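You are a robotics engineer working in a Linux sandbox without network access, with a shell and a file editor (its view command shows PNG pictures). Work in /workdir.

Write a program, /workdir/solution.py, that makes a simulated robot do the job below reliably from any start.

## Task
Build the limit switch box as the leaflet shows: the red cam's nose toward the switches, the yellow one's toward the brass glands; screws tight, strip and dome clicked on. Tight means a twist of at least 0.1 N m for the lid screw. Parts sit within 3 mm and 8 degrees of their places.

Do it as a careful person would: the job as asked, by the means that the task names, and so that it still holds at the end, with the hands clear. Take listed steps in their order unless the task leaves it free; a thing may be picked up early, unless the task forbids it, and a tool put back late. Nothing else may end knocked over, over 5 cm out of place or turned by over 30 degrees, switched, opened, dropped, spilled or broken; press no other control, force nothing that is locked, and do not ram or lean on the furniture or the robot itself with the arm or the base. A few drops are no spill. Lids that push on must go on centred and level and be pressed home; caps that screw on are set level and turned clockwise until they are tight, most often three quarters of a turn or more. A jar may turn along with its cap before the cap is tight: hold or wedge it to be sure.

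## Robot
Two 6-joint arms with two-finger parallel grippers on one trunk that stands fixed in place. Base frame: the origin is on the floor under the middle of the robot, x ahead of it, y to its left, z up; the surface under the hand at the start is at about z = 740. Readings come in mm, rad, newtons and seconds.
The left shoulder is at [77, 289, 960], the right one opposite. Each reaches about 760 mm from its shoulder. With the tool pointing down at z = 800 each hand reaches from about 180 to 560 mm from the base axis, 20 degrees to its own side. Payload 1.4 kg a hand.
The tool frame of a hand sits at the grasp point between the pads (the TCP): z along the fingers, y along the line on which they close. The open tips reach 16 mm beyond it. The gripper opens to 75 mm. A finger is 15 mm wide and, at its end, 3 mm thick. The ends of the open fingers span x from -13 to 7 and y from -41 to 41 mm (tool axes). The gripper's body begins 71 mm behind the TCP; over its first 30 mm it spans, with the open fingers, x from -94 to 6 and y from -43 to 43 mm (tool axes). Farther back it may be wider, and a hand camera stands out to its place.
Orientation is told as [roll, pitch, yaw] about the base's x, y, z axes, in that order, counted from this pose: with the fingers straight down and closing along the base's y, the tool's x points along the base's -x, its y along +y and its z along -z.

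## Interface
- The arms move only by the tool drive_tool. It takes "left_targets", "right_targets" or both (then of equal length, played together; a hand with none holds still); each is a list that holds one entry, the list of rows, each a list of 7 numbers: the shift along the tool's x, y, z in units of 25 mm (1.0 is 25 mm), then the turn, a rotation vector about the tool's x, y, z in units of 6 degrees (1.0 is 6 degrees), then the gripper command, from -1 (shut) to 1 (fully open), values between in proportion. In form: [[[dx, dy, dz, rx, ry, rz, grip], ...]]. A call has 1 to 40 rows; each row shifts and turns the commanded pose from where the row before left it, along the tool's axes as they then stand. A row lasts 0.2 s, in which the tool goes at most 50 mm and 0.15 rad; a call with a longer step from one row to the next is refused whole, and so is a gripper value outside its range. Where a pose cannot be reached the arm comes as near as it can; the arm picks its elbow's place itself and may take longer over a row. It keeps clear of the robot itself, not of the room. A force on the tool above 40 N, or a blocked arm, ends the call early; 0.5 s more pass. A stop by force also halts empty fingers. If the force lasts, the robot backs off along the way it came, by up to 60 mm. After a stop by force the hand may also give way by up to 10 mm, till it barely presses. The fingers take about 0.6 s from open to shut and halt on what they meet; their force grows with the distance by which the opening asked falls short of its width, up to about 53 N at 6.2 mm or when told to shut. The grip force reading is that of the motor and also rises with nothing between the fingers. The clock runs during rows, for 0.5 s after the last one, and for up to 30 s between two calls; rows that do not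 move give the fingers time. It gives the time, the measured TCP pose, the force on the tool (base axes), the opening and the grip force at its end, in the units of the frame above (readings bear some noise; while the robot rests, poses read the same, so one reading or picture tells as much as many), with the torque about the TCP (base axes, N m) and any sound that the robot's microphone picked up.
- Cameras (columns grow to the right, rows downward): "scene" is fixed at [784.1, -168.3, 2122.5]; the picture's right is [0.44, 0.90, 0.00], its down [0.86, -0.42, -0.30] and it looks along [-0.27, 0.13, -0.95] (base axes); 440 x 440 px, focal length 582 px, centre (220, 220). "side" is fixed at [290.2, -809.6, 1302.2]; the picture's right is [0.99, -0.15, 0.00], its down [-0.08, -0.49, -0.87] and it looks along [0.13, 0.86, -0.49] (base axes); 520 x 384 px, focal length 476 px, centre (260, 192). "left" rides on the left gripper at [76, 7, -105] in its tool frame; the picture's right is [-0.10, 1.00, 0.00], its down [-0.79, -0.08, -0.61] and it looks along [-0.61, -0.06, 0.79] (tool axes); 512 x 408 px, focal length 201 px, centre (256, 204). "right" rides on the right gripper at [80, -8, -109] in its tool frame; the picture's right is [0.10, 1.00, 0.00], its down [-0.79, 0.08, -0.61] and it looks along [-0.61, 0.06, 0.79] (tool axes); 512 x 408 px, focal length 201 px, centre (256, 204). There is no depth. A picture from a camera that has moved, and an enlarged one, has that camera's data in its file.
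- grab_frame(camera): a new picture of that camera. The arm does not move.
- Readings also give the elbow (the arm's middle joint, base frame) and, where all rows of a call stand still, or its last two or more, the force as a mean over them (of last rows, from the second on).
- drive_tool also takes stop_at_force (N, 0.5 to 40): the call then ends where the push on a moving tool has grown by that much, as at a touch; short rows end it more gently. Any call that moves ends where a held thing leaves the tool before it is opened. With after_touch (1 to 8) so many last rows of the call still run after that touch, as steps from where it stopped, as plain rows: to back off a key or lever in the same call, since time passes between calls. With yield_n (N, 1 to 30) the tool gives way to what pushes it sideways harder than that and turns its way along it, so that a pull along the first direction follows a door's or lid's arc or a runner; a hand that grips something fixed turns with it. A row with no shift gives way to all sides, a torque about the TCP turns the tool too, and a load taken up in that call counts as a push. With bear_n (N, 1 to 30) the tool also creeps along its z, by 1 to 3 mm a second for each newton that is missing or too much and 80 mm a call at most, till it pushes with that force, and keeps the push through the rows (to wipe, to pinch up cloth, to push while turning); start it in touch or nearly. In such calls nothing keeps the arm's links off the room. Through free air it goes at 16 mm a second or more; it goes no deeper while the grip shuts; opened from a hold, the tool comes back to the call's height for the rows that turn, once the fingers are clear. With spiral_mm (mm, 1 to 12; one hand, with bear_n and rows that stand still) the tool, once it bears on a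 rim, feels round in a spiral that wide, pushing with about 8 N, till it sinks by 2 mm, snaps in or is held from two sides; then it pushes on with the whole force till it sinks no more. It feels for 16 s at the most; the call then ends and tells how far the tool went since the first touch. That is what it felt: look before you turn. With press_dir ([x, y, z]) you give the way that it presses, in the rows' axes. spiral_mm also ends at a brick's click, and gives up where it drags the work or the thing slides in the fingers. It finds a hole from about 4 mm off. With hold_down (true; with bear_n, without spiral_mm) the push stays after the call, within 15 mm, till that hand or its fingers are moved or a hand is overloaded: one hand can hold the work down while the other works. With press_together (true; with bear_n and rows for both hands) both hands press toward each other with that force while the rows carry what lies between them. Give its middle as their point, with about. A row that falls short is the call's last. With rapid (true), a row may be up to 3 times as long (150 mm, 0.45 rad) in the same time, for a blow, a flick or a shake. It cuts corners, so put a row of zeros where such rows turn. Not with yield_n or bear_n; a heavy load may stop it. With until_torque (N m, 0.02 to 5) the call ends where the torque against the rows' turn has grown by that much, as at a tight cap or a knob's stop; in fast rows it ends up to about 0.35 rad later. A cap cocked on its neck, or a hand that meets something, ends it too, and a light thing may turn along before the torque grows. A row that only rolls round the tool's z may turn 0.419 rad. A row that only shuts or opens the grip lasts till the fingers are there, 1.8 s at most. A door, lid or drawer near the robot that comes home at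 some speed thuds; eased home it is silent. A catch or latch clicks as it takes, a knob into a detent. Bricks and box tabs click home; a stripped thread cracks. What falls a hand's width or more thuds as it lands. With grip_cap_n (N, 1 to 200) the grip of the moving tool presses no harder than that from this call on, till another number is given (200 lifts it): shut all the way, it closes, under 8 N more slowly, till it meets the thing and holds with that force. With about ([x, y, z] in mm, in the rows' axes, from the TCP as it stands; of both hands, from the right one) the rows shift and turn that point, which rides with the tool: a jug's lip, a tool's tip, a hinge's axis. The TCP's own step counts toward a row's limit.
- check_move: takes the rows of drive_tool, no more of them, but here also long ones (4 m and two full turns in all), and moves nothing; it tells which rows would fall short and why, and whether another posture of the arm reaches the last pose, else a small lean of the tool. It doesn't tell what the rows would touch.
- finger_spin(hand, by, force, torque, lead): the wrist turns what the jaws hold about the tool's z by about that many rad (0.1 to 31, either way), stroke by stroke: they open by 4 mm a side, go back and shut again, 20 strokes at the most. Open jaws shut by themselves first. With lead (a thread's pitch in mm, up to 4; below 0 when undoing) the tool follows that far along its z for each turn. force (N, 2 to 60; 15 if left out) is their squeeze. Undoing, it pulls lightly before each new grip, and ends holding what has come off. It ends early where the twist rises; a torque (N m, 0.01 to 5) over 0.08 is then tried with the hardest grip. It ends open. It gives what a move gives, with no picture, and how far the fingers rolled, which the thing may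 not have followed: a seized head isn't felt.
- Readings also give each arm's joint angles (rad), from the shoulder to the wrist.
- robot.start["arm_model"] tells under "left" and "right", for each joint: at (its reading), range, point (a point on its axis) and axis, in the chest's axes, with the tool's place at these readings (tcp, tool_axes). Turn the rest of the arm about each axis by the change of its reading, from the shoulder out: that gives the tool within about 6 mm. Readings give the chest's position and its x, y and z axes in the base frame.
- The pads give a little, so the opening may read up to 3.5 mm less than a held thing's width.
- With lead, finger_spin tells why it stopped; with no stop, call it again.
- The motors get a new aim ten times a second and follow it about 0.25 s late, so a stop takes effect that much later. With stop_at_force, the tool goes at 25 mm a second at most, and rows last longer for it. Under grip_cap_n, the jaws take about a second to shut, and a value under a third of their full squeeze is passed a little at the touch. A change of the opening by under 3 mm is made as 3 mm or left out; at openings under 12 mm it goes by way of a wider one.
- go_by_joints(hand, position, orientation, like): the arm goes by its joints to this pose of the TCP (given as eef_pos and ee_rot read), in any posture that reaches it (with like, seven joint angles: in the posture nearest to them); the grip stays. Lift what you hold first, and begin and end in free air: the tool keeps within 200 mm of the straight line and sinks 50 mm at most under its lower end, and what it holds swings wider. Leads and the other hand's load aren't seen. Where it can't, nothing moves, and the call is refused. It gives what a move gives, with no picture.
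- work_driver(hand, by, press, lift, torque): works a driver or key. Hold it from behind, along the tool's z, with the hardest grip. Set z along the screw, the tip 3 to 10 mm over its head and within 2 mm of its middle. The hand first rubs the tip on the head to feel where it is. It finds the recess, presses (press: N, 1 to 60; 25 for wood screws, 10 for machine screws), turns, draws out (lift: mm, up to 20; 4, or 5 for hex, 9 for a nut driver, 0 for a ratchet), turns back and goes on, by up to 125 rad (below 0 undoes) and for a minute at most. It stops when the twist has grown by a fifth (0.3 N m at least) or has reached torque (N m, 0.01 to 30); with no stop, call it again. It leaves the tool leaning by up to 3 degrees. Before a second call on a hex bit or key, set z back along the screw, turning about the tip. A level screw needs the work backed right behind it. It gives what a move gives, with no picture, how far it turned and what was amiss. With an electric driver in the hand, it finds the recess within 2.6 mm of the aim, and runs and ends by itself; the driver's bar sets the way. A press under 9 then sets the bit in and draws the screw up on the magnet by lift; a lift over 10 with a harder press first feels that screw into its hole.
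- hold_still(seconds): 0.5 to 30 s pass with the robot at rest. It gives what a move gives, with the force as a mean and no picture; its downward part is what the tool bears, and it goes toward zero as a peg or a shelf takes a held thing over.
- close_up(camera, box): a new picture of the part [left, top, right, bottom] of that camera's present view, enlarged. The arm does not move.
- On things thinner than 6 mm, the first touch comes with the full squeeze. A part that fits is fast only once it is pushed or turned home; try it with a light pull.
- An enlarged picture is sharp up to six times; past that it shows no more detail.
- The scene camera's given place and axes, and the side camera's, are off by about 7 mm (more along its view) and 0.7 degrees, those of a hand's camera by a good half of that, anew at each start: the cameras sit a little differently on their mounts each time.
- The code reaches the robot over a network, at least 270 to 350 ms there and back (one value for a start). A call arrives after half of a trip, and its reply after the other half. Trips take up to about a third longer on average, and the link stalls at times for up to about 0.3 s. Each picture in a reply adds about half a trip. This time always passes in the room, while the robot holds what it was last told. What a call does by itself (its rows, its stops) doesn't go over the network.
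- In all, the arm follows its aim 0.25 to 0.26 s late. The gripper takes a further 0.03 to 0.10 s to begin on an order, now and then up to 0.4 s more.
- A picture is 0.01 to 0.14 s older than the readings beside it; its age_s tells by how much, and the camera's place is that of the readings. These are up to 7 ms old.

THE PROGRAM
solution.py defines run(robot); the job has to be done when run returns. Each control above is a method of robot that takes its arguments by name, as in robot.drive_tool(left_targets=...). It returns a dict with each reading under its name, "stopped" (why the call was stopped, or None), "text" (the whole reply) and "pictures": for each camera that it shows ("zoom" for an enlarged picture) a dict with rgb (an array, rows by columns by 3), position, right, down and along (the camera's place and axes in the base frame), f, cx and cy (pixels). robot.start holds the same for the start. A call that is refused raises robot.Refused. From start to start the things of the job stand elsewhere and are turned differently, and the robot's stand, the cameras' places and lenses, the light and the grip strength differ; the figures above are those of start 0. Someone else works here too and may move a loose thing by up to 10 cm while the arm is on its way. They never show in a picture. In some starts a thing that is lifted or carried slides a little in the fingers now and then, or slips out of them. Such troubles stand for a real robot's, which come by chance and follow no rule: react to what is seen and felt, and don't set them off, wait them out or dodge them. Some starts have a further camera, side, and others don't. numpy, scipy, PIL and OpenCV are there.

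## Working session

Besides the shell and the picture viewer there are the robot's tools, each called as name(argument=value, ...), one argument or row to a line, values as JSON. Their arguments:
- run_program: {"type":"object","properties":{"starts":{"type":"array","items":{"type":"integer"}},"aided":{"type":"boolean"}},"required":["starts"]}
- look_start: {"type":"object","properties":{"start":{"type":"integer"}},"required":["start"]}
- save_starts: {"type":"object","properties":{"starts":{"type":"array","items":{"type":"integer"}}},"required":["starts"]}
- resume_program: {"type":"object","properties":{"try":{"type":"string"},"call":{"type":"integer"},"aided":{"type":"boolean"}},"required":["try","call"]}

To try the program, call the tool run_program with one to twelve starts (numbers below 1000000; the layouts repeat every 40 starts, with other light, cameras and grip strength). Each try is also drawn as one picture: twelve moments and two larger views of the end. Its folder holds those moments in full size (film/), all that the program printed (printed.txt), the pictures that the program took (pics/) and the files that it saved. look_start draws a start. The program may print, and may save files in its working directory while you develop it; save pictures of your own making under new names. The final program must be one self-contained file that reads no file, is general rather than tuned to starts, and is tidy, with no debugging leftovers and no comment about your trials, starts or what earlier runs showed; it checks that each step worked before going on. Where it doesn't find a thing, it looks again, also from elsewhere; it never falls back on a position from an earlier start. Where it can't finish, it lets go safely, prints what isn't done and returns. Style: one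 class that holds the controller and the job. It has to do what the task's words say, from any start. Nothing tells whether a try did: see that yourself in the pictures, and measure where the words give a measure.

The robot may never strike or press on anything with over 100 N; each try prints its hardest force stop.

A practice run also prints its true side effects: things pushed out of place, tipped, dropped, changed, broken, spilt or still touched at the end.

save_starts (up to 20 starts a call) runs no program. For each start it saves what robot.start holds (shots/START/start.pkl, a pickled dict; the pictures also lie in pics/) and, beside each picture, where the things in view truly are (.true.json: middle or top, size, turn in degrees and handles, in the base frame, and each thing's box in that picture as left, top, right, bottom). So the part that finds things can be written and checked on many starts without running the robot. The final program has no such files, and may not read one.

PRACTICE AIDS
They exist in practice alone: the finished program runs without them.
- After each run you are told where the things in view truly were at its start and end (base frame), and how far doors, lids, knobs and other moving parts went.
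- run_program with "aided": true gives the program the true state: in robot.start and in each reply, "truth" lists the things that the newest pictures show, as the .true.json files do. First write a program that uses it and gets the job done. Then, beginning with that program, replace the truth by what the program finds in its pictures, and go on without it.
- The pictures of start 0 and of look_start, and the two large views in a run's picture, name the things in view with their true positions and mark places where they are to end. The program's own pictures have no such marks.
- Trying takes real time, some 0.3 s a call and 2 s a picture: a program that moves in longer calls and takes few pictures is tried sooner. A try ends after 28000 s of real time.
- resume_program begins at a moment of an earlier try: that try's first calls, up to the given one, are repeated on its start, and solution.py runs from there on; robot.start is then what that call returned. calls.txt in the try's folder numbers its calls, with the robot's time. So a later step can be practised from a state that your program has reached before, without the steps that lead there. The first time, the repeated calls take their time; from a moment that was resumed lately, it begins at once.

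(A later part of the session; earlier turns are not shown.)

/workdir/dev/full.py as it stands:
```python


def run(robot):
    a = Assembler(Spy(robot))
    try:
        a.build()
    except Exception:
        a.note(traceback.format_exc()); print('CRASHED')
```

run_program(
  starts=[17,5,22,0],
)

```text
start 17: the program ran to its end; ended at 1792 s after 873 calls; force stops 1, the hardest at 40 N; side effects: none; picture: runs/031_start17/film.png
truly, at the start (base frame, mm): switch box base middle [361.0, -59.0, 796.0], turned -90.0 degrees; micro switch middle [361.0, 192.0, 756.0], turned -90.0 degrees; micro switch middle [382.0, 122.0, 753.0], turned -77.0 degrees; switch spacer middle [268.0, 19.0, 743.0], turned -84.0 degrees; red cam middle [240.0, 257.0, 748.0], turned 65.0 degrees; yellow cam middle [490.0, 276.0, 750.0], turned 104.0 degrees; switch box lid middle [466.0, -313.0, 777.0], turned -22.0 degrees; beacon drum middle [524.0, -143.0, 752.0], turned -148.0 degrees; terminal strip middle [412.0, -192.0, 748.0], turned -120.0 degrees; lid screw middle [438.0, -12.0, 744.0], turned 139.0 degrees; lid screw middle [479.0, -201.0, 744.0], turned 94.0 degrees; clear dome middle [246.0, -365.0, 755.0], turned 134.0 degrees; electric cross screwdriver middle [535.0, 163.0, 899.0], turned -91.0 degrees; way bar (green end pushed in: it drives in; red: o middle [531.0, 163.0, 848.0], slid to 5.0 (shut -5.0, open 5.0); electric cross screwdriver shaft middle [536.0, 163.0, 795.0], turned to 0.0 degrees (shut 0.0, open 360.0); leaflet middle [727.0, -102.0, 873.0], turned -102.0 degrees
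truly, at the end (base frame, mm): switch box base middle [309.0, -65.0, 796.0], turned 42.0 degrees; micro switch middle [284.0, -84.0, 785.0], turned 42.0 degrees; micro switch middle [284.0, -84.0, 801.0], turned 41.0 degrees; switch spacer middle [281.0, -86.0, 793.0], turned -138.0 degrees; red cam middle [305.0, -64.0, 788.0], turned -138.0 degrees; yellow cam middle [309.0, -65.0, 804.0], turned -47.0 degrees; switch box lid middle [308.0, -63.0, 817.0], turned 42.0 degrees; beacon drum middle [524.0, -143.0, 752.0], turned -148.0 degrees; terminal strip middle [333.0, -39.0, 788.0], turned -137.0 degrees; lid screw middle [365.0, -10.0, 788.0], turned -34.0 degrees; clear dome middle [246.0, -365.0, 755.0], turned 134.0 degrees
truly, parts that move: way bar (green end pushed in: it drives in; red: o slides from -5 (shut) to 5 (open) mm: 5 at the start, 5 to 5 on the way, 5 at the end; electric cross screwdriver shaft turns from 0 (shut) to 360 (open) degrees: 0 at the start, -1974 to 0 on the way, -1974 at the end
Mishap: the lower switch is not where it was
Mishap: the right hand was stopped: stopped in row 8 (right hand): the force on the tool passed its limit at 40 N (the readings are from after the stop); the commanded pose is now the measured one
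Mishap: the right hand did not get where it should
Mishap: the right hand did not get where it should
Mishap: the right hand did not get where it should
Mishap: the right hand did not get where it should
Mishap: the right hand did not get where it should
Mishap: the right hand did not get where it should
Mishap: the right hand did not get where it should
Stopped, as it went wrong 7 times. Not done: tighten the second screw; put the driver back; fit the drum; fit the dome

start 5: the program ran to its end; ended at 1742 s after 816 calls; force stops 1, the hardest at 44 N; side effects: none; picture: runs/031_start5/film.png
truly, at the start (base frame, mm): switch box base middle [514.0, -165.0, 796.0], turned -50.0 degrees; micro switch middle [486.0, 153.0, 753.0], turned -111.0 degrees; micro switch middle [481.0, 93.0, 753.0], turned -116.0 degrees; switch spacer middle [613.0, 298.0, 743.0], turned 2.0 degrees; red cam middle [326.0, 85.0, 748.0], turned 161.0 degrees; yellow cam middle [338.0, 228.0, 748.0], turned -133.0 degrees; switch box lid middle [504.0, -409.0, 777.0], turned -108.0 degrees; beacon drum middle [374.0, -14.0, 752.0], turned -109.0 degrees; terminal strip middle [315.0, -219.0, 748.0], turned 81.0 degrees; lid screw middle [311.0, -281.0, 744.0], turned -129.0 degrees; lid screw middle [364.0, -507.0, 744.0], turned -174.0 degrees; clear dome middle [314.0, -443.0, 755.0], turned -118.0 degrees; electric cross screwdriver middle [618.0, 122.0, 899.0], turned -97.0 degrees; way bar (green end pushed in: it drives in; red: o middle [614.0, 122.0, 848.0], slid to 5.0 (shut -5.0, open 5.0); electric cross screwdriver shaft middle [619.0, 122.0, 795.0], turned to 0.0 degrees (shut 0.0, open 360.0)
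truly, at the end (base frame, mm): switch box base middle [409.0, -107.0, 796.0], turned 24.0 degrees; micro switch middle [379.0, -118.0, 785.0], turned 24.0 degrees; micro switch middle [379.0, -117.0, 801.0], turned 24.0 degrees; switch spacer middle [376.0, -119.0, 793.0], turned -156.0 degrees; red cam middle [405.0, -106.0, 788.0], turned -156.0 degrees; yellow cam middle [409.0, -107.0, 804.0], turned -66.0 degrees; switch box lid middle [504.0, -409.0, 777.0], turned -108.0 degrees; beacon drum middle [374.0, -14.0, 752.0], turned -109.0 degrees; terminal strip middle [431.0, 167.0, 762.0], turned -136.0 degrees; lid screw middle [311.0, -281.0, 744.0], turned -129.0 degrees; lid screw middle [364.0, -507.0, 744.0], turned -174.0 degrees; clear dome middle [314.0, -443.0, 755.0], turned -118.0 degrees
truly, parts that move: way bar (green end pushed in: it drives in; red: o slides from -5 (shut) to 5 (open) mm: 5 at the start, 5 to 5 on the way, 5 at the end; electric cross screwdriver shaft turns from 0 (shut) to 360 (open) degrees: 0 at the start, 0 to 0 on the way, 0 at the end
Mishap: the spacer did not find its guides
Mishap: the strip did not find its guides
Mishap: the strip did not click home
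Mishap: the right hand did not get where it should
Mishap: the strip is not where it was
Mishap: the right hand did not get where it should
Mishap: the right hand did not get where it should
Mishap: the right hand did not get where it should
Stopped, as it went wrong 7 times. Not done: fit the strip; set the base within reach of the driver; fit the lid; fit the first screw; fit the second screw; tighten the first screw; tighten the second screw; put the driver back; fit the drum; fit the dome
Mishap: the right hand did not get where it should

start 22: the program ran to its end; ended at 1458 s after 755 calls; force stops 0; side effects: sb driver power is still touched; sb lid does not stay where it was left; picture: runs/031_start22/film.png
truly, at the start (base frame, mm): switch box base middle [476.0, 29.0, 796.0], turned -87.0 degrees; micro switch middle [348.0, 231.0, 753.0], turned -110.0 degrees; micro switch middle [296.0, 193.0, 753.0], turned -85.0 degrees; switch spacer middle [311.0, 150.0, 751.0], turned 116.0 degrees; red cam middle [206.0, 78.0, 748.0], turned -37.0 degrees; yellow cam middle [407.0, 198.0, 756.0], turned 141.0 degrees; switch box lid middle [487.0, -291.0, 777.0], turned -85.0 degrees; beacon drum middle [383.0, -362.0, 760.0], turned -52.0 degrees; terminal strip middle [380.0, -98.0, 748.0], turned 134.0 degrees; lid screw middle [578.0, -377.0, 744.0], turned -88.0 degrees; clear dome middle [360.0, -470.0, 755.0], turned -36.0 degrees; electric cross screwdriver middle [484.0, 210.0, 899.0], turned -85.0 degrees; way bar (green end pushed in: it drives in; red: o middle [479.0, 210.0, 848.0], slid to 5.0 (shut -5.0, open 5.0); electric cross screwdriver shaft middle [485.0, 210.0, 795.0], turned to 0.0 degrees (shut 0.0,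 open 360.0); leaflet middle [697.0, -122.0, 873.0], turned -85.0 degrees
truly, at the end (base frame, mm): switch box base middle [345.0, 28.0, 824.0], turned 135.0 degrees; micro switch middle [360.0, 10.0, 799.0], turned 135.0 degrees; micro switch middle [353.0, 171.0, 753.0], turned -80.0 degrees; switch spacer middle [364.0, 5.0, 804.0], turned 135.0 degrees; red cam middle [342.0, 27.0, 815.0], turned -45.0 degrees; yellow cam middle [348.0, 25.0, 831.0], turned 44.0 degrees; switch box lid middle [349.0, 19.0, 842.0], turned 135.0 degrees; beacon drum middle [383.0, -362.0, 760.0], turned -52.0 degrees; terminal strip middle [319.0, 51.0, 833.0], turned 136.0 degrees; lid screw middle [372.0, -307.0, 752.0], turned -128.0 degrees; lid screw middle [381.0, -304.0, 752.0], turned -108.0 degrees; clear dome middle [360.0, -470.0, 755.0], turned -36.0 degrees; electric cross screwdriver middle [325.0, 30.0, 974.0], turned -137.0 degrees; way bar (green end pushed in: it drives in; red: o middle [309.0, 51.0, 930.0], slid to 5.0 (shut -5.0, open 5.0); electric cross screwdriver shaft middle [299.0, 67.0, 880.0], turned to -5263.2 degrees (shut 0.0, open 360.0); leaflet middle [697.0, -122.0, 873.0], turned -85.0 degrees
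truly, parts that move: way bar (green end pushed in: it drives in; red: o slides from -5 (shut) to 5 (open) mm: 5 at the start, 5 to 5 on the way, 5 at the end; electric cross screwdriver shaft turns from 0 (shut) to 360 (open) degrees: 0 at the start, -5263.2 to 0 on the way, -5263.2 at the end
Mishap: the upper switch is not where it was
Mishap: the first screw is not where it was
Mishap: the fingers missed the second screw
Mishap: the first screw did not come tight
Mishap: row 1 steps farther than a row can; nothing moved
Mishap: row 1 steps farther than a row can; nothing moved
Mishap: row 1 steps farther than a row can; nothing moved
Mishap: row 1 steps farther than a row can; nothing moved
Mishap: row 1 steps farther than a row can; nothing moved
Mishap: row 1 steps farther than a row can; nothing moved
Stopped, as it went wrong 7 times. Not done: tighten the first screw; tighten the second screw; put the driver back; fit the drum; fit the dome
Mishap: row 1 steps farther than a row can; nothing moved
Mishap: row 1 steps farther than a row can; nothing moved
Mishap: row 1 steps farther than a row can; nothing moved
Mishap: row 1 steps farther than a row can; nothing moved
Mishap: row 1 steps farther than a row can; nothing moved
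Mishap: row 1 steps farther than a row can; nothing moved
Mishap: row 1 steps farther than a row can; nothing moved
The hands could not be cleared, as it went wrong 7 times.

start 0: the program ran to its end; ended at 876 s after 408 calls; force stops 0; side effects: none; picture: runs/031_start0/film.png
truly, at the start (base frame, mm): switch box base middle [465.0, 75.0, 796.0], turned -60.0 degrees; micro switch middle [381.0, 270.0, 756.0], turned -91.0 degrees; micro switch middle [452.0, 239.0, 753.0], turned -91.0 degrees; switch spacer middle [305.0, 108.0, 743.0], turned -127.0 degrees; red cam middle [470.0, 456.0, 748.0], turned -20.0 degrees; yellow cam middle [269.0, 285.0, 748.0], turned 118.0 degrees; switch box lid middle [611.0, -318.0, 774.0], turned -12.0 degrees; beacon drum middle [311.0, -150.0, 752.0], turned 87.0 degrees; terminal strip middle [274.0, 26.0, 748.0], turned 62.0 degrees; lid screw middle [660.0, -191.0, 744.0], turned 12.0 degrees; lid screw middle [426.0, -67.0, 744.0], turned 70.0 degrees; clear dome middle [442.0, -130.0, 760.0], turned 103.0 degrees; electric cross screwdriver middle [556.0, 261.0, 899.0], turned -87.0 degrees; way bar (green end pushed in: it drives in; red: o middle [551.0, 261.0, 848.0], slid to 5.0 (shut -5.0, open 5.0); leaflet middle [746.0, 78.0, 873.0], turned -82.0 degrees
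truly, at the end (base frame, mm): switch box base middle [422.0, 78.0, 801.0], turned -59.0 degrees; micro switch middle [381.0, 270.0, 756.0], turned -91.0 degrees; micro switch middle [452.0, 239.0, 753.0], turned -91.0 degrees; switch spacer middle [305.0, 108.0, 743.0], turned -127.0 degrees; red cam middle [470.0, 456.0, 748.0], turned -20.0 degrees; yellow cam middle [269.0, 285.0, 748.0], turned 118.0 degrees; switch box lid middle [611.0, -318.0, 774.0], turned -12.0 degrees; beacon drum middle [311.0, -150.0, 752.0], turned 87.0 degrees; terminal strip middle [274.0, 26.0, 748.0], turned 62.0 degrees; lid screw middle [660.0, -191.0, 744.0], turned 12.0 degrees; lid screw middle [426.0, -67.0, 744.0], turned 70.0 degrees; clear dome middle [442.0, -130.0, 760.0], turned 103.0 degrees
truly, parts that move: way bar (green end pushed in: it drives in; red: o slides from -5 (shut) to 5 (open) mm: 5 at the start, 5 to 5 on the way, 5 at the end; electric cross screwdriver shaft turns from 0 (shut) to 360 (open) degrees: 0 at the start, 0 to 0 on the way, 0 at the end
Mishap: the left hand did not get where it should
Mishap: the left hand did not get where it should
Mishap: the base slipped out of the fingers
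Mishap: the left hand did not get where it should
Mishap: the left hand did not get where it should
Mishap: the base slipped out of the fingers
Mishap: the left hand did not get where it should
Stopped, as it went wrong 7 times. Not done: set the base within reach; fit the lower switch; fit the spacer; fit the upper switch; fit the red cam; fit the yellow cam; fit the strip; set the base within reach of the driver; fit the lid; fit the first screw; fit the second screw; tighten the first screw; tighten the second screw; put the driver back; fit the drum; fit the dome
```

```bash
cd /workdir; for r in runs/031_*; do echo == $r; grep 'MISHAP\|STATE\|SITE\|Error' $r/log.txt | sed 's/  */ /g' | cut -c1-130; done
```

```text
== runs/031_start0
[166 359s cpu30] STATE find_the_things
[166 359s cpu31] SITE 20.82 1.13 [468.02 78.87] -59.69 [420. 50.] 25.0
[184 410s cpu32] MISHAP the left hand did not get where it should
[205 448s cpu33] SITE 20.92 1.13 [467.93 80.35] -59.93 [420. 50.] 25.0
[223 493s cpu34] MISHAP the left hand did not get where it should
[244 534s cpu35] SITE 20.93 1.12 [465.85 79.11] -60.2 [420. 50.] 25.0
[257 562s cpu35] MISHAP the base slipped out of the fingers
[265 574s cpu36] SITE 20.05 1.12 [441.63 81.03] -60.5 [420. 50.] 25.0
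[282 617s cpu37] MISHAP the left hand did not get where it should
[303 654s cpu38] SITE 19.98 1.11 [442.34 80.44] -60.28 [420. 50.] 25.0
[321 699s cpu39] MISHAP the left hand did not get where it should
[342 739s cpu40] SITE 19.88 1.11 [438.73 80.76] -60.37 [420. 50.] 25.0
[354 766s cpu40] MISHAP the base slipped out of the fingers
[368 786s cpu42] SITE 18.78 1.11 [424.83 88.22] -58.57 [420. 50.] 25.0
[385 830s cpu42] MISHAP the left hand did not get where it should
== runs/031_start17
[167 358s cpu31] STATE find_the_things
[167 358s cpu32] SITE 12.32 0.94 [379.18 -61.15] -90.85 [330. -60.] 25.0
[193 421s cpu33] SITE 0.92 inf [330.07 -58.72] 25.51 [330.07 -58.72] 25.51
[193 421s cpu33] STATE set_the_base_within_reach
[199 438s cpu33] MISHAP the lower switch is not where it was
[258 553s cpu38] STATE lower_switch
[295 627s cpu41] STATE spacer
[332 697s cpu43] STATE upper_switch
[379 777s cpu47] STATE red_cam
[452 929s cpu71] STATE yellow_cam
[490 999s cpu74] STATE strip
[490 999s cpu74] SITE 0.88 inf [330.61 -61.21] 25.48 [330.61 -61.21] 25.48
[490 999s cpu74] STATE set_the_base_within_reach_of_the_driver
[523 1057s cpu76] STATE lid
[617 1247s cpu85] STATE first_screw
[647 1314s cpu88] MISHAP the right hand was stopped: stopped in row 8 (right hand): the force on the tool passed its limit at 40 N
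[672 1359s cpu89] STATE second_screw
[741 1503s cpu110] STATE tighten_the_first_screw
[749 1522s cpu113] MISHAP the right hand did not get where it should
[763 1557s cpu115] MISHAP the right hand did not get where it should
[776 1588s cpu117] MISHAP the right hand did not get where it should
[790 1622s cpu119] MISHAP the right hand did not get where it should
[803 1650s cpu122] MISHAP the right hand did not get where it should
[817 1684s cpu124] MISHAP the right hand did not get where it should
[831 1719s cpu127] MISHAP the right hand did not get where it should
== runs/031_start22
[170 402s cpu29] STATE find_the_things
[170 402s cpu30] SITE 14.55 0.21 [470.23 26.57] -86.98 [350. 20.] -155.0
[196 463s cpu31] SITE 0.05 inf [346.75 20.36] -155.08 [346.75 20.36] -155.08
[196 463s cpu31] STATE set_the_base_within_reach
[232 523s cpu33] STATE lower_switch
[268 584s cpu36] STATE spacer
[273 596s cpu36] MISHAP the upper switch is not where it was
[284 608s cpu37] STATE upper_switch
[356 745s cpu45] STATE red_cam
[397 810s cpu48] STATE yellow_cam
[447 896s cpu52] STATE strip
[447 896s cpu52] SITE 0.05 inf [346.99 22.17] -154.73 [346.99 22.17] -154.73
[447 896s cpu52] STATE set_the_base_within_reach_of_the_driver
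[486 961s cpu55] STATE lid
[584 1166s cpu66] MISHAP the first screw is not where it was
[598 1192s cpu67] STATE first_screw
[635 1276s cpu72] MISHAP the fingers missed the second screw
[649 1292s cpu73] STATE second_screw
[709 1404s cpu85] MISHAP the first screw did not come tight
[717 1419s cpu85] MISHAP row 1 steps farther than a row can; nothing moved
[724 1429s cpu86] MISHAP row 1 steps farther than a row can; nothing moved
[731 1438s cpu86] MISHAP row 1 steps farther than a row can; nothing moved
[733 1442s cpu86] MISHAP row 1 steps farther than a row can; nothing moved
[734 1444s cpu86] MISHAP row 1 steps farther than a row can; nothing moved
[735 1445s cpu86] MISHAP row 1 steps farther than a row can; nothing moved
[736 1447s cpu86] MISHAP row 1 steps farther than a row can; nothing moved
[737 1449s cpu86] MISHAP row 1 steps farther than a row can; nothing moved
[738 1450s cpu86] MISHAP row 1 steps farther than a row can; nothing moved
[739 1452s cpu86] MISHAP row 1 steps farther than a row can; nothing moved
[740 1454s cpu86] MISHAP row 1 steps farther than a row can; nothing moved
[741 1456s cpu86] MISHAP row 1 steps farther than a row can; nothing moved
[742 1457s cpu86] MISHAP row 1 steps farther than a row can; nothing moved
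== runs/031_start5
[171 391s cpu31] STATE find_the_things
[171 391s cpu32] SITE 20.91 1.88 [ 499.7 -158.54] -49.07 [ 390. -100.] 25.0
[196 449s cpu33] SITE 1.86 inf [389.65 -98.39] 24.79 [389.65 -98.39] 24.79
[196 449s cpu33] STATE set_the_base_within_reach
[233 524s cpu35] STATE lower_switch
[296 648s cpu40] MISHAP the spacer did not find its guides
[364 766s cpu44] STATE spacer
[414 870s cpu47] STATE upper_switch
[461 962s cpu51] STATE red_cam
[507 1044s cpu54] STATE yellow_cam
[562 1147s cpu58] MISHAP the strip did not find its guides
[640 1311s cpu64] MISHAP the strip did not click home
[652 1345s cpu65] MISHAP the right hand did not get where it should
[686 1416s cpu78] MISHAP the strip is not where it was
[752 1578s cpu107] MISHAP the right hand did not get where it should
[767 1618s cpu107] MISHAP the right hand did not get where it should
[780 1645s cpu108] MISHAP the right hand did not get where it should
[797 1696s cpu109] MISHAP the right hand did not get where it should
```

```bash
cd /workdir; wc -l src/*.py dev/tail.py dev/full.py; cat build.sh
```

```text
   384 src/a_geometry.py
   143 src/b_arm.py
   125 src/c_search.py
   210 src/d_models.py
    29 src/d_steps.py
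   151 src/e_space.py
   136 src/e_tfind.py
   197 src/f_robot.py
   114 src/g_sight.py
   133 src/h_survey.py
   146 src/i_plan.py
   216 src/j_handle.py
   101 src/k_screw.py
   107 src/m_job.py
    83 dev/tail.py
     8 dev/full.py
  2283 total
#!/bin/bash
# build.sh [experiment]: dev build, or the final file with no argument
cd /workdir
if [ -z "$1" ]; then cat src/[a-y]_*.py | grep -v 'self\.note(' > solution.py; else cat src/[a-y]_*.py dev/tail.py dev/$1.py > solution.py; fi
python3 -c "import ast;ast.parse(open('/workdir/solution.py').read())"
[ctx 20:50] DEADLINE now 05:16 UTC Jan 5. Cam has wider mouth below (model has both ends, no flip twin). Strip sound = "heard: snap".
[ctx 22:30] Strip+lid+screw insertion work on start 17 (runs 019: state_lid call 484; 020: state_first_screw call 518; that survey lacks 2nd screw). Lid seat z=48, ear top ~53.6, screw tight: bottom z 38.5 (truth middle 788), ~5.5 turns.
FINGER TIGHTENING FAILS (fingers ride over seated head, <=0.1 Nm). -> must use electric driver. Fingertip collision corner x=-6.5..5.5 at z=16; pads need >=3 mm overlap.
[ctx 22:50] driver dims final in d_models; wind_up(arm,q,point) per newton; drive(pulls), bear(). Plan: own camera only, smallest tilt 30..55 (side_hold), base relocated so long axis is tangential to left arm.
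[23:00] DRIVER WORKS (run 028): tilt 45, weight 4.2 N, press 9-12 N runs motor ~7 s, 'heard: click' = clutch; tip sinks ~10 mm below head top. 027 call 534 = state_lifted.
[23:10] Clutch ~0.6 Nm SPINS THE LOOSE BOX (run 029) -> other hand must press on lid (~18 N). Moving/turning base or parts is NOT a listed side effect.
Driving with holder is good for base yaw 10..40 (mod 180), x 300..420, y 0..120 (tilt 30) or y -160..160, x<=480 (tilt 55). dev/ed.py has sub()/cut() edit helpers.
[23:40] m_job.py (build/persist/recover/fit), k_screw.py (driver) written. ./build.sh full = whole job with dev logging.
```

```bash
cd /workdir; cat src/f_robot.py
```

```text
class Assembler:
    """Builds the limit switch box with both arms, guided by the cameras on the hands."""

    def __init__(self, robot):
        self.robot, self.now = robot, robot.start
        chest, pictures = np.array(robot.start['chest position']), robot.start['pictures']
        self.arms = {hand: arm_geometry(robot.start['arm_model'][hand], chest) for hand in HANDS}
        self.lens = {hand: make_view(pictures[hand], camera_pose(pictures[hand])) for hand in HANDS}
        self.tints = {hand: table_tint(self.lens[hand]) for hand in HANDS}
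        self.stated_mount = {hand: inverse(self.read(hand)) @ self.lens[hand]['camera'] for hand in HANDS}
        self.mount = dict(self.stated_mount)    # each camera's pose in the frame of its fingers
        self.aim = {hand: self.read(hand) for hand in HANDS}    # what the motors were last told
        self.pull = dict.fromkeys(HANDS, 0)     # and with what upward force
        self.opening = dict.fromkeys(HANDS, WIDE)
        self.things = {}                        # by name: kind, pose X, and whether it is part of the box yet
        self.load = None                        # what is carried: its hand, name, pose G in the hand and more
        self.unseen = ANYTHING                  # room that may hold things not yet found
        self.sightings = []                     # of the base, to learn the arms' errors from
        self.parked = set()
        self.tried = set()                      # parts that a hand has gone for
        self.heard = ''                         # the replies to the last move
        self.dice = np.random.default_rng(0)

    # ------------------------------------------------------------ moving

    def read(self, hand):
        """The tool's pose as the motors read it."""
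        roll, pitch, yaw = np.degrees(self.now[f'{hand}_ee_rot'])
        return pose(rot_z(yaw) @ rot_y(pitch) @ rot_x(roll) @ DOWN, self.now[f'{hand}_eef_pos'])

    def joints(self, hand):
        return backward(self.arms[hand], self.read(hand))[0]

    def tool(self, hand):
        """Where the tool truly is."""
        return true_pose(self.arms[hand], self.read(hand))

    def width(self, hand):
        return self.now[f'{hand}_grip_width']

    def drive(self, hand, q, press=0.0, **options):
        """Drives through rows of motor angles, bearing the load and pressing down by so many N.

        Returns why the move was stopped, if it was.
        """
        arm, load = self.arms[hand], self.load if self.load and self.load['hand'] == hand else None
        pull = (KINDS[load['kind']]['weight'] if load else 0) - press
        pulls = np.r_[np.linspace(self.pull[hand], pull, int(np.ceil(abs(pull - self.pull[hand]) / 2)) + 1), np.full(len(q), pull)]
        q = np.vstack([backward(arm, self.aim[hand])[0], np.tile(q[0], (len(pulls) - len(q) - 1, 1)), q])
        path = forward(arm, q + pulls[:, None] * wind_up(arm, q))[0]
        rows = [np.round([*(step[:3, 3] / 25), *(np.degrees(rotvec(step)) / 6), self.opening[hand] / 37.5 - 1], 5).tolist()
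                for step in inverse(path[:-1]) @ path[1:]]
        self.parked.discard(hand)
        self.heard = ''
        for first in range(0, len(rows), 40):
            self.now = self.robot.drive_tool(**{f'{hand}_targets': [rows[first:first + 40]]}, **options)
            self.heard += self.now['text']
            if self.now['stopped']:
                break
        self.aim[hand], self.pull[hand] = (self.read(hand), 0) if self.now['stopped'] else (forward(arm, q[-1])[0], pull)
        if load:
            self.things[load['name']]['X'] = self.tool(hand) @ load['G']
            self.move_box(self.things['base']['X'])
            if self.width(hand) < 0.4 * load['width']:
                self.load = None
                raise RuntimeError(f"the {load['name']} slipped out of the fingers")
        return self.now['stopped']

    def glide(self, hand, goal, pace=10.0, sway=0.0, calm=0):
        """Moves the aim in a straight line, by pace mm a row and circling by sway mm.

        In calm rows more the circling dies away, which leaves each joint in the middle of its play.
        """
        here = true_pose(self.arms[hand], self.aim[hand])
        step = gap(here, goal)
        count = int(size(step, 200) / pace) + 1
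        path = np.array([nudged(here, step * min((k + 1) / count, 1)) for k in range(count + calm + 1)])
        path = shifted(path, circling(np.r_[np.full(count, sway), 2 * 0.85 ** np.arange(calm), 0]))
        stopped = self.drive(hand, motor_joints(self.arms[hand], path)[0])
        if stopped:
            raise RuntimeError(f'the {hand} hand was stopped: {stopped}')

    def reach(self, hand, goal, within=1.5, pace=10.0):
        """Glides through free air, and comes to rest at the goal."""
        for _ in range(3):
            self.glide(hand, goal, pace, calm=9)
            miss = size(gap(self.tool(hand), goal), 40)
            self.aim[hand] = self.read(hand)
            if miss < within:
                return
        if miss > within + 3:
            raise RuntimeError(f'the {hand} hand did not get where it should')

    def set_grip(self, hand, opening, **options):
        self.opening[hand] = min(opening, WIDE)
        self.stand_still(hand, 2, **options)

    def stand_still(self, hand, count, **options):
        self.drive(hand, np.tile(backward(self.arms[hand], self.aim[hand])[0], (count, 1)), **options)

    def press(self, hand, force):
        """Pushes straight down with this force, from where the tool stands."""
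        if self.drive(hand, np.tile(self.joints(hand), (3, 1)), force):
            raise RuntimeError(f'the {hand} hand pressed too hard')

    def obstacles(self, but=()):
        if self.load:
            but = [*but, *(self.fitted() if self.load['name'] == 'base' else [self.load['name']])]
        return [(thing['X'], KINDS[thing['kind']]['blocks']) for name, thing in self.things.items() if name not in but]

    def arm_balls(self, hand, q, own):
        X, links = link_balls(self.arms[hand], q + joint_errors(self.arms[hand], q))
        return np.concatenate([carried(X, own), links], -2)

    def room(self, hand, q, own=None, but=(), alone=True):
        """The arm's clearance at rows of motor angles.

        With own, the hand's balls for work among the things, only what has been seen counts.
        """
        fixed = TRUNK
        if own is None:
            own, fixed = hand_balls(self.width(hand)), np.vstack([TRUNK, self.unseen])
            if self.load and self.load['hand'] == hand:
                own = np.vstack([carried(self.load['G'], filling(KINDS[self.load['kind']]['blocks'])), own])
        balls = self.arm_balls(hand, q, own)
        large = balls[:, len(own) - len(GRIPPER):]
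        room = np.minimum(clearance(balls, [(np.eye(4), fixed), *self.obstacles(but)]),
                          between(large[:, :16], large[:, -10:-3]) + 15)
        if not alone:
            other = HANDS[hand == 'left']
            room = np.minimum(room, between(large, self.arm_balls(other, self.joints(other), hand_balls(WIDE)[-30:])))
        return room

    def route(self, hand, goal):
        """Motor angles that lead clear of everything to the goal, close together; or None."""
        arm, ends = self.arms[hand], np.array([self.joints(hand), goal])
        places, rooms = forward(arm, ends)[0][:, :3, 3], self.room(hand, ends, alone=False)

        def length(step):
            return np.linalg.norm(step * [500, 500, 400, 250, 200, 130], axis=-1)

        def line(a, b, pitch):
            return np.linspace(a, b, int(length(b - a) / pitch) + 2)

        def spare(q):
            away = np.linalg.norm(forward(arm, q)[0][:, None, :3, 3] - places, axis=-1)
            return self.room(hand, q, alone=False) - np.minimum((rooms - 2 + 0.2 * away).min(1), MARGIN)

        raised = np.array([motor_joints(arm, shifted(true_pose(arm, forward(arm, end)[0]), lift * UP))[0]
                           for lift in (30, 70, 120, 180) for end in ends])
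        back = np.vstack([ends + lean * np.array([0, -1, 0.2, 0.8, 0, 0]) for lean in (0.15, 0.35, 0.6)])
        for strays in (0, 40, 150):
            lifted = np.vstack([raised, back])
            share = self.dice.uniform(0, 1, (strays, 1))
            a, b = lifted[self.dice.integers(len(lifted), size=(2, strays))]
            nodes = np.vstack([lifted, a + share * (b - a) + self.dice.normal(0, 0.2, (strays, 6))])
            nodes = np.clip(nodes, arm['limits'][:, 0] + 0.06, arm['limits'][:, 1] - 0.06)
            nodes = nodes[(nodes[:, 2] > arm['bend'] + 0.35) & (spare(nodes) > 0)]
            way = shortest_way(np.vstack([ends, nodes]), length, lambda a, b: spare(line(a, b, 14)).min() > 0)
            if way is not None:
                return np.vstack([line(a, b, 7)[:-1] for a, b in zip(way, way[1:])] + [goal])
        return None

    def travel(self, hand, goal):
        """Goes to these motor angles, the slower the nearer to things. Tells whether there was a way."""
        self.park(HANDS[hand == 'left'])
        return self.follow(hand, self.route(hand, goal))

    def go_to(self, hand, goal, alone=True):
        """Goes to this pose of the tool. Unless it is to work alone, the other arm stays where it is."""
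        q, slack = motor_joints(self.arms[hand], goal)
        if slack < -0.03 or not (self.travel(hand, q) if alone else self.follow(hand, self.route(hand, q))):
            raise RuntimeError(f'the {hand} arm found no way')

    def follow(self, hand, way):
        if way is None:
            return False
        X = forward(self.arms[hand], way)[0]
        steps = np.array([gap(a, b) for a, b in zip(X, X[1:])])
        pace = np.clip(self.room(hand, way[1:]), 10, 36)
        rows = np.cumsum(np.r_[0, np.maximum(np.linalg.norm(steps[:, :3], axis=1),
                                             np.linalg.norm(steps[:, 3:], axis=1) * 280) / pace + 1e-6])
        marks = np.linspace(0, rows[-1], int(rows[-1]) + 2)[1:]
        stopped = self.drive(hand, np.array([np.interp(marks, rows, angles) for angles in way.T]).T)
        if stopped:
            raise RuntimeError(f'the {hand} arm was stopped on its way: {stopped}')
        return True

    def park(self, hand):
        """Takes an idle arm out to its own side."""
        if hand not in self.parked:
            goal = PARKED * [1 if hand == 'left' else -1, 1, 1, 1, 1, 1]
            if not self.follow(hand, self.route(hand, goal)):
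                raise RuntimeError(f'no way to park the {hand} arm')
            self.parked.add(hand)
```

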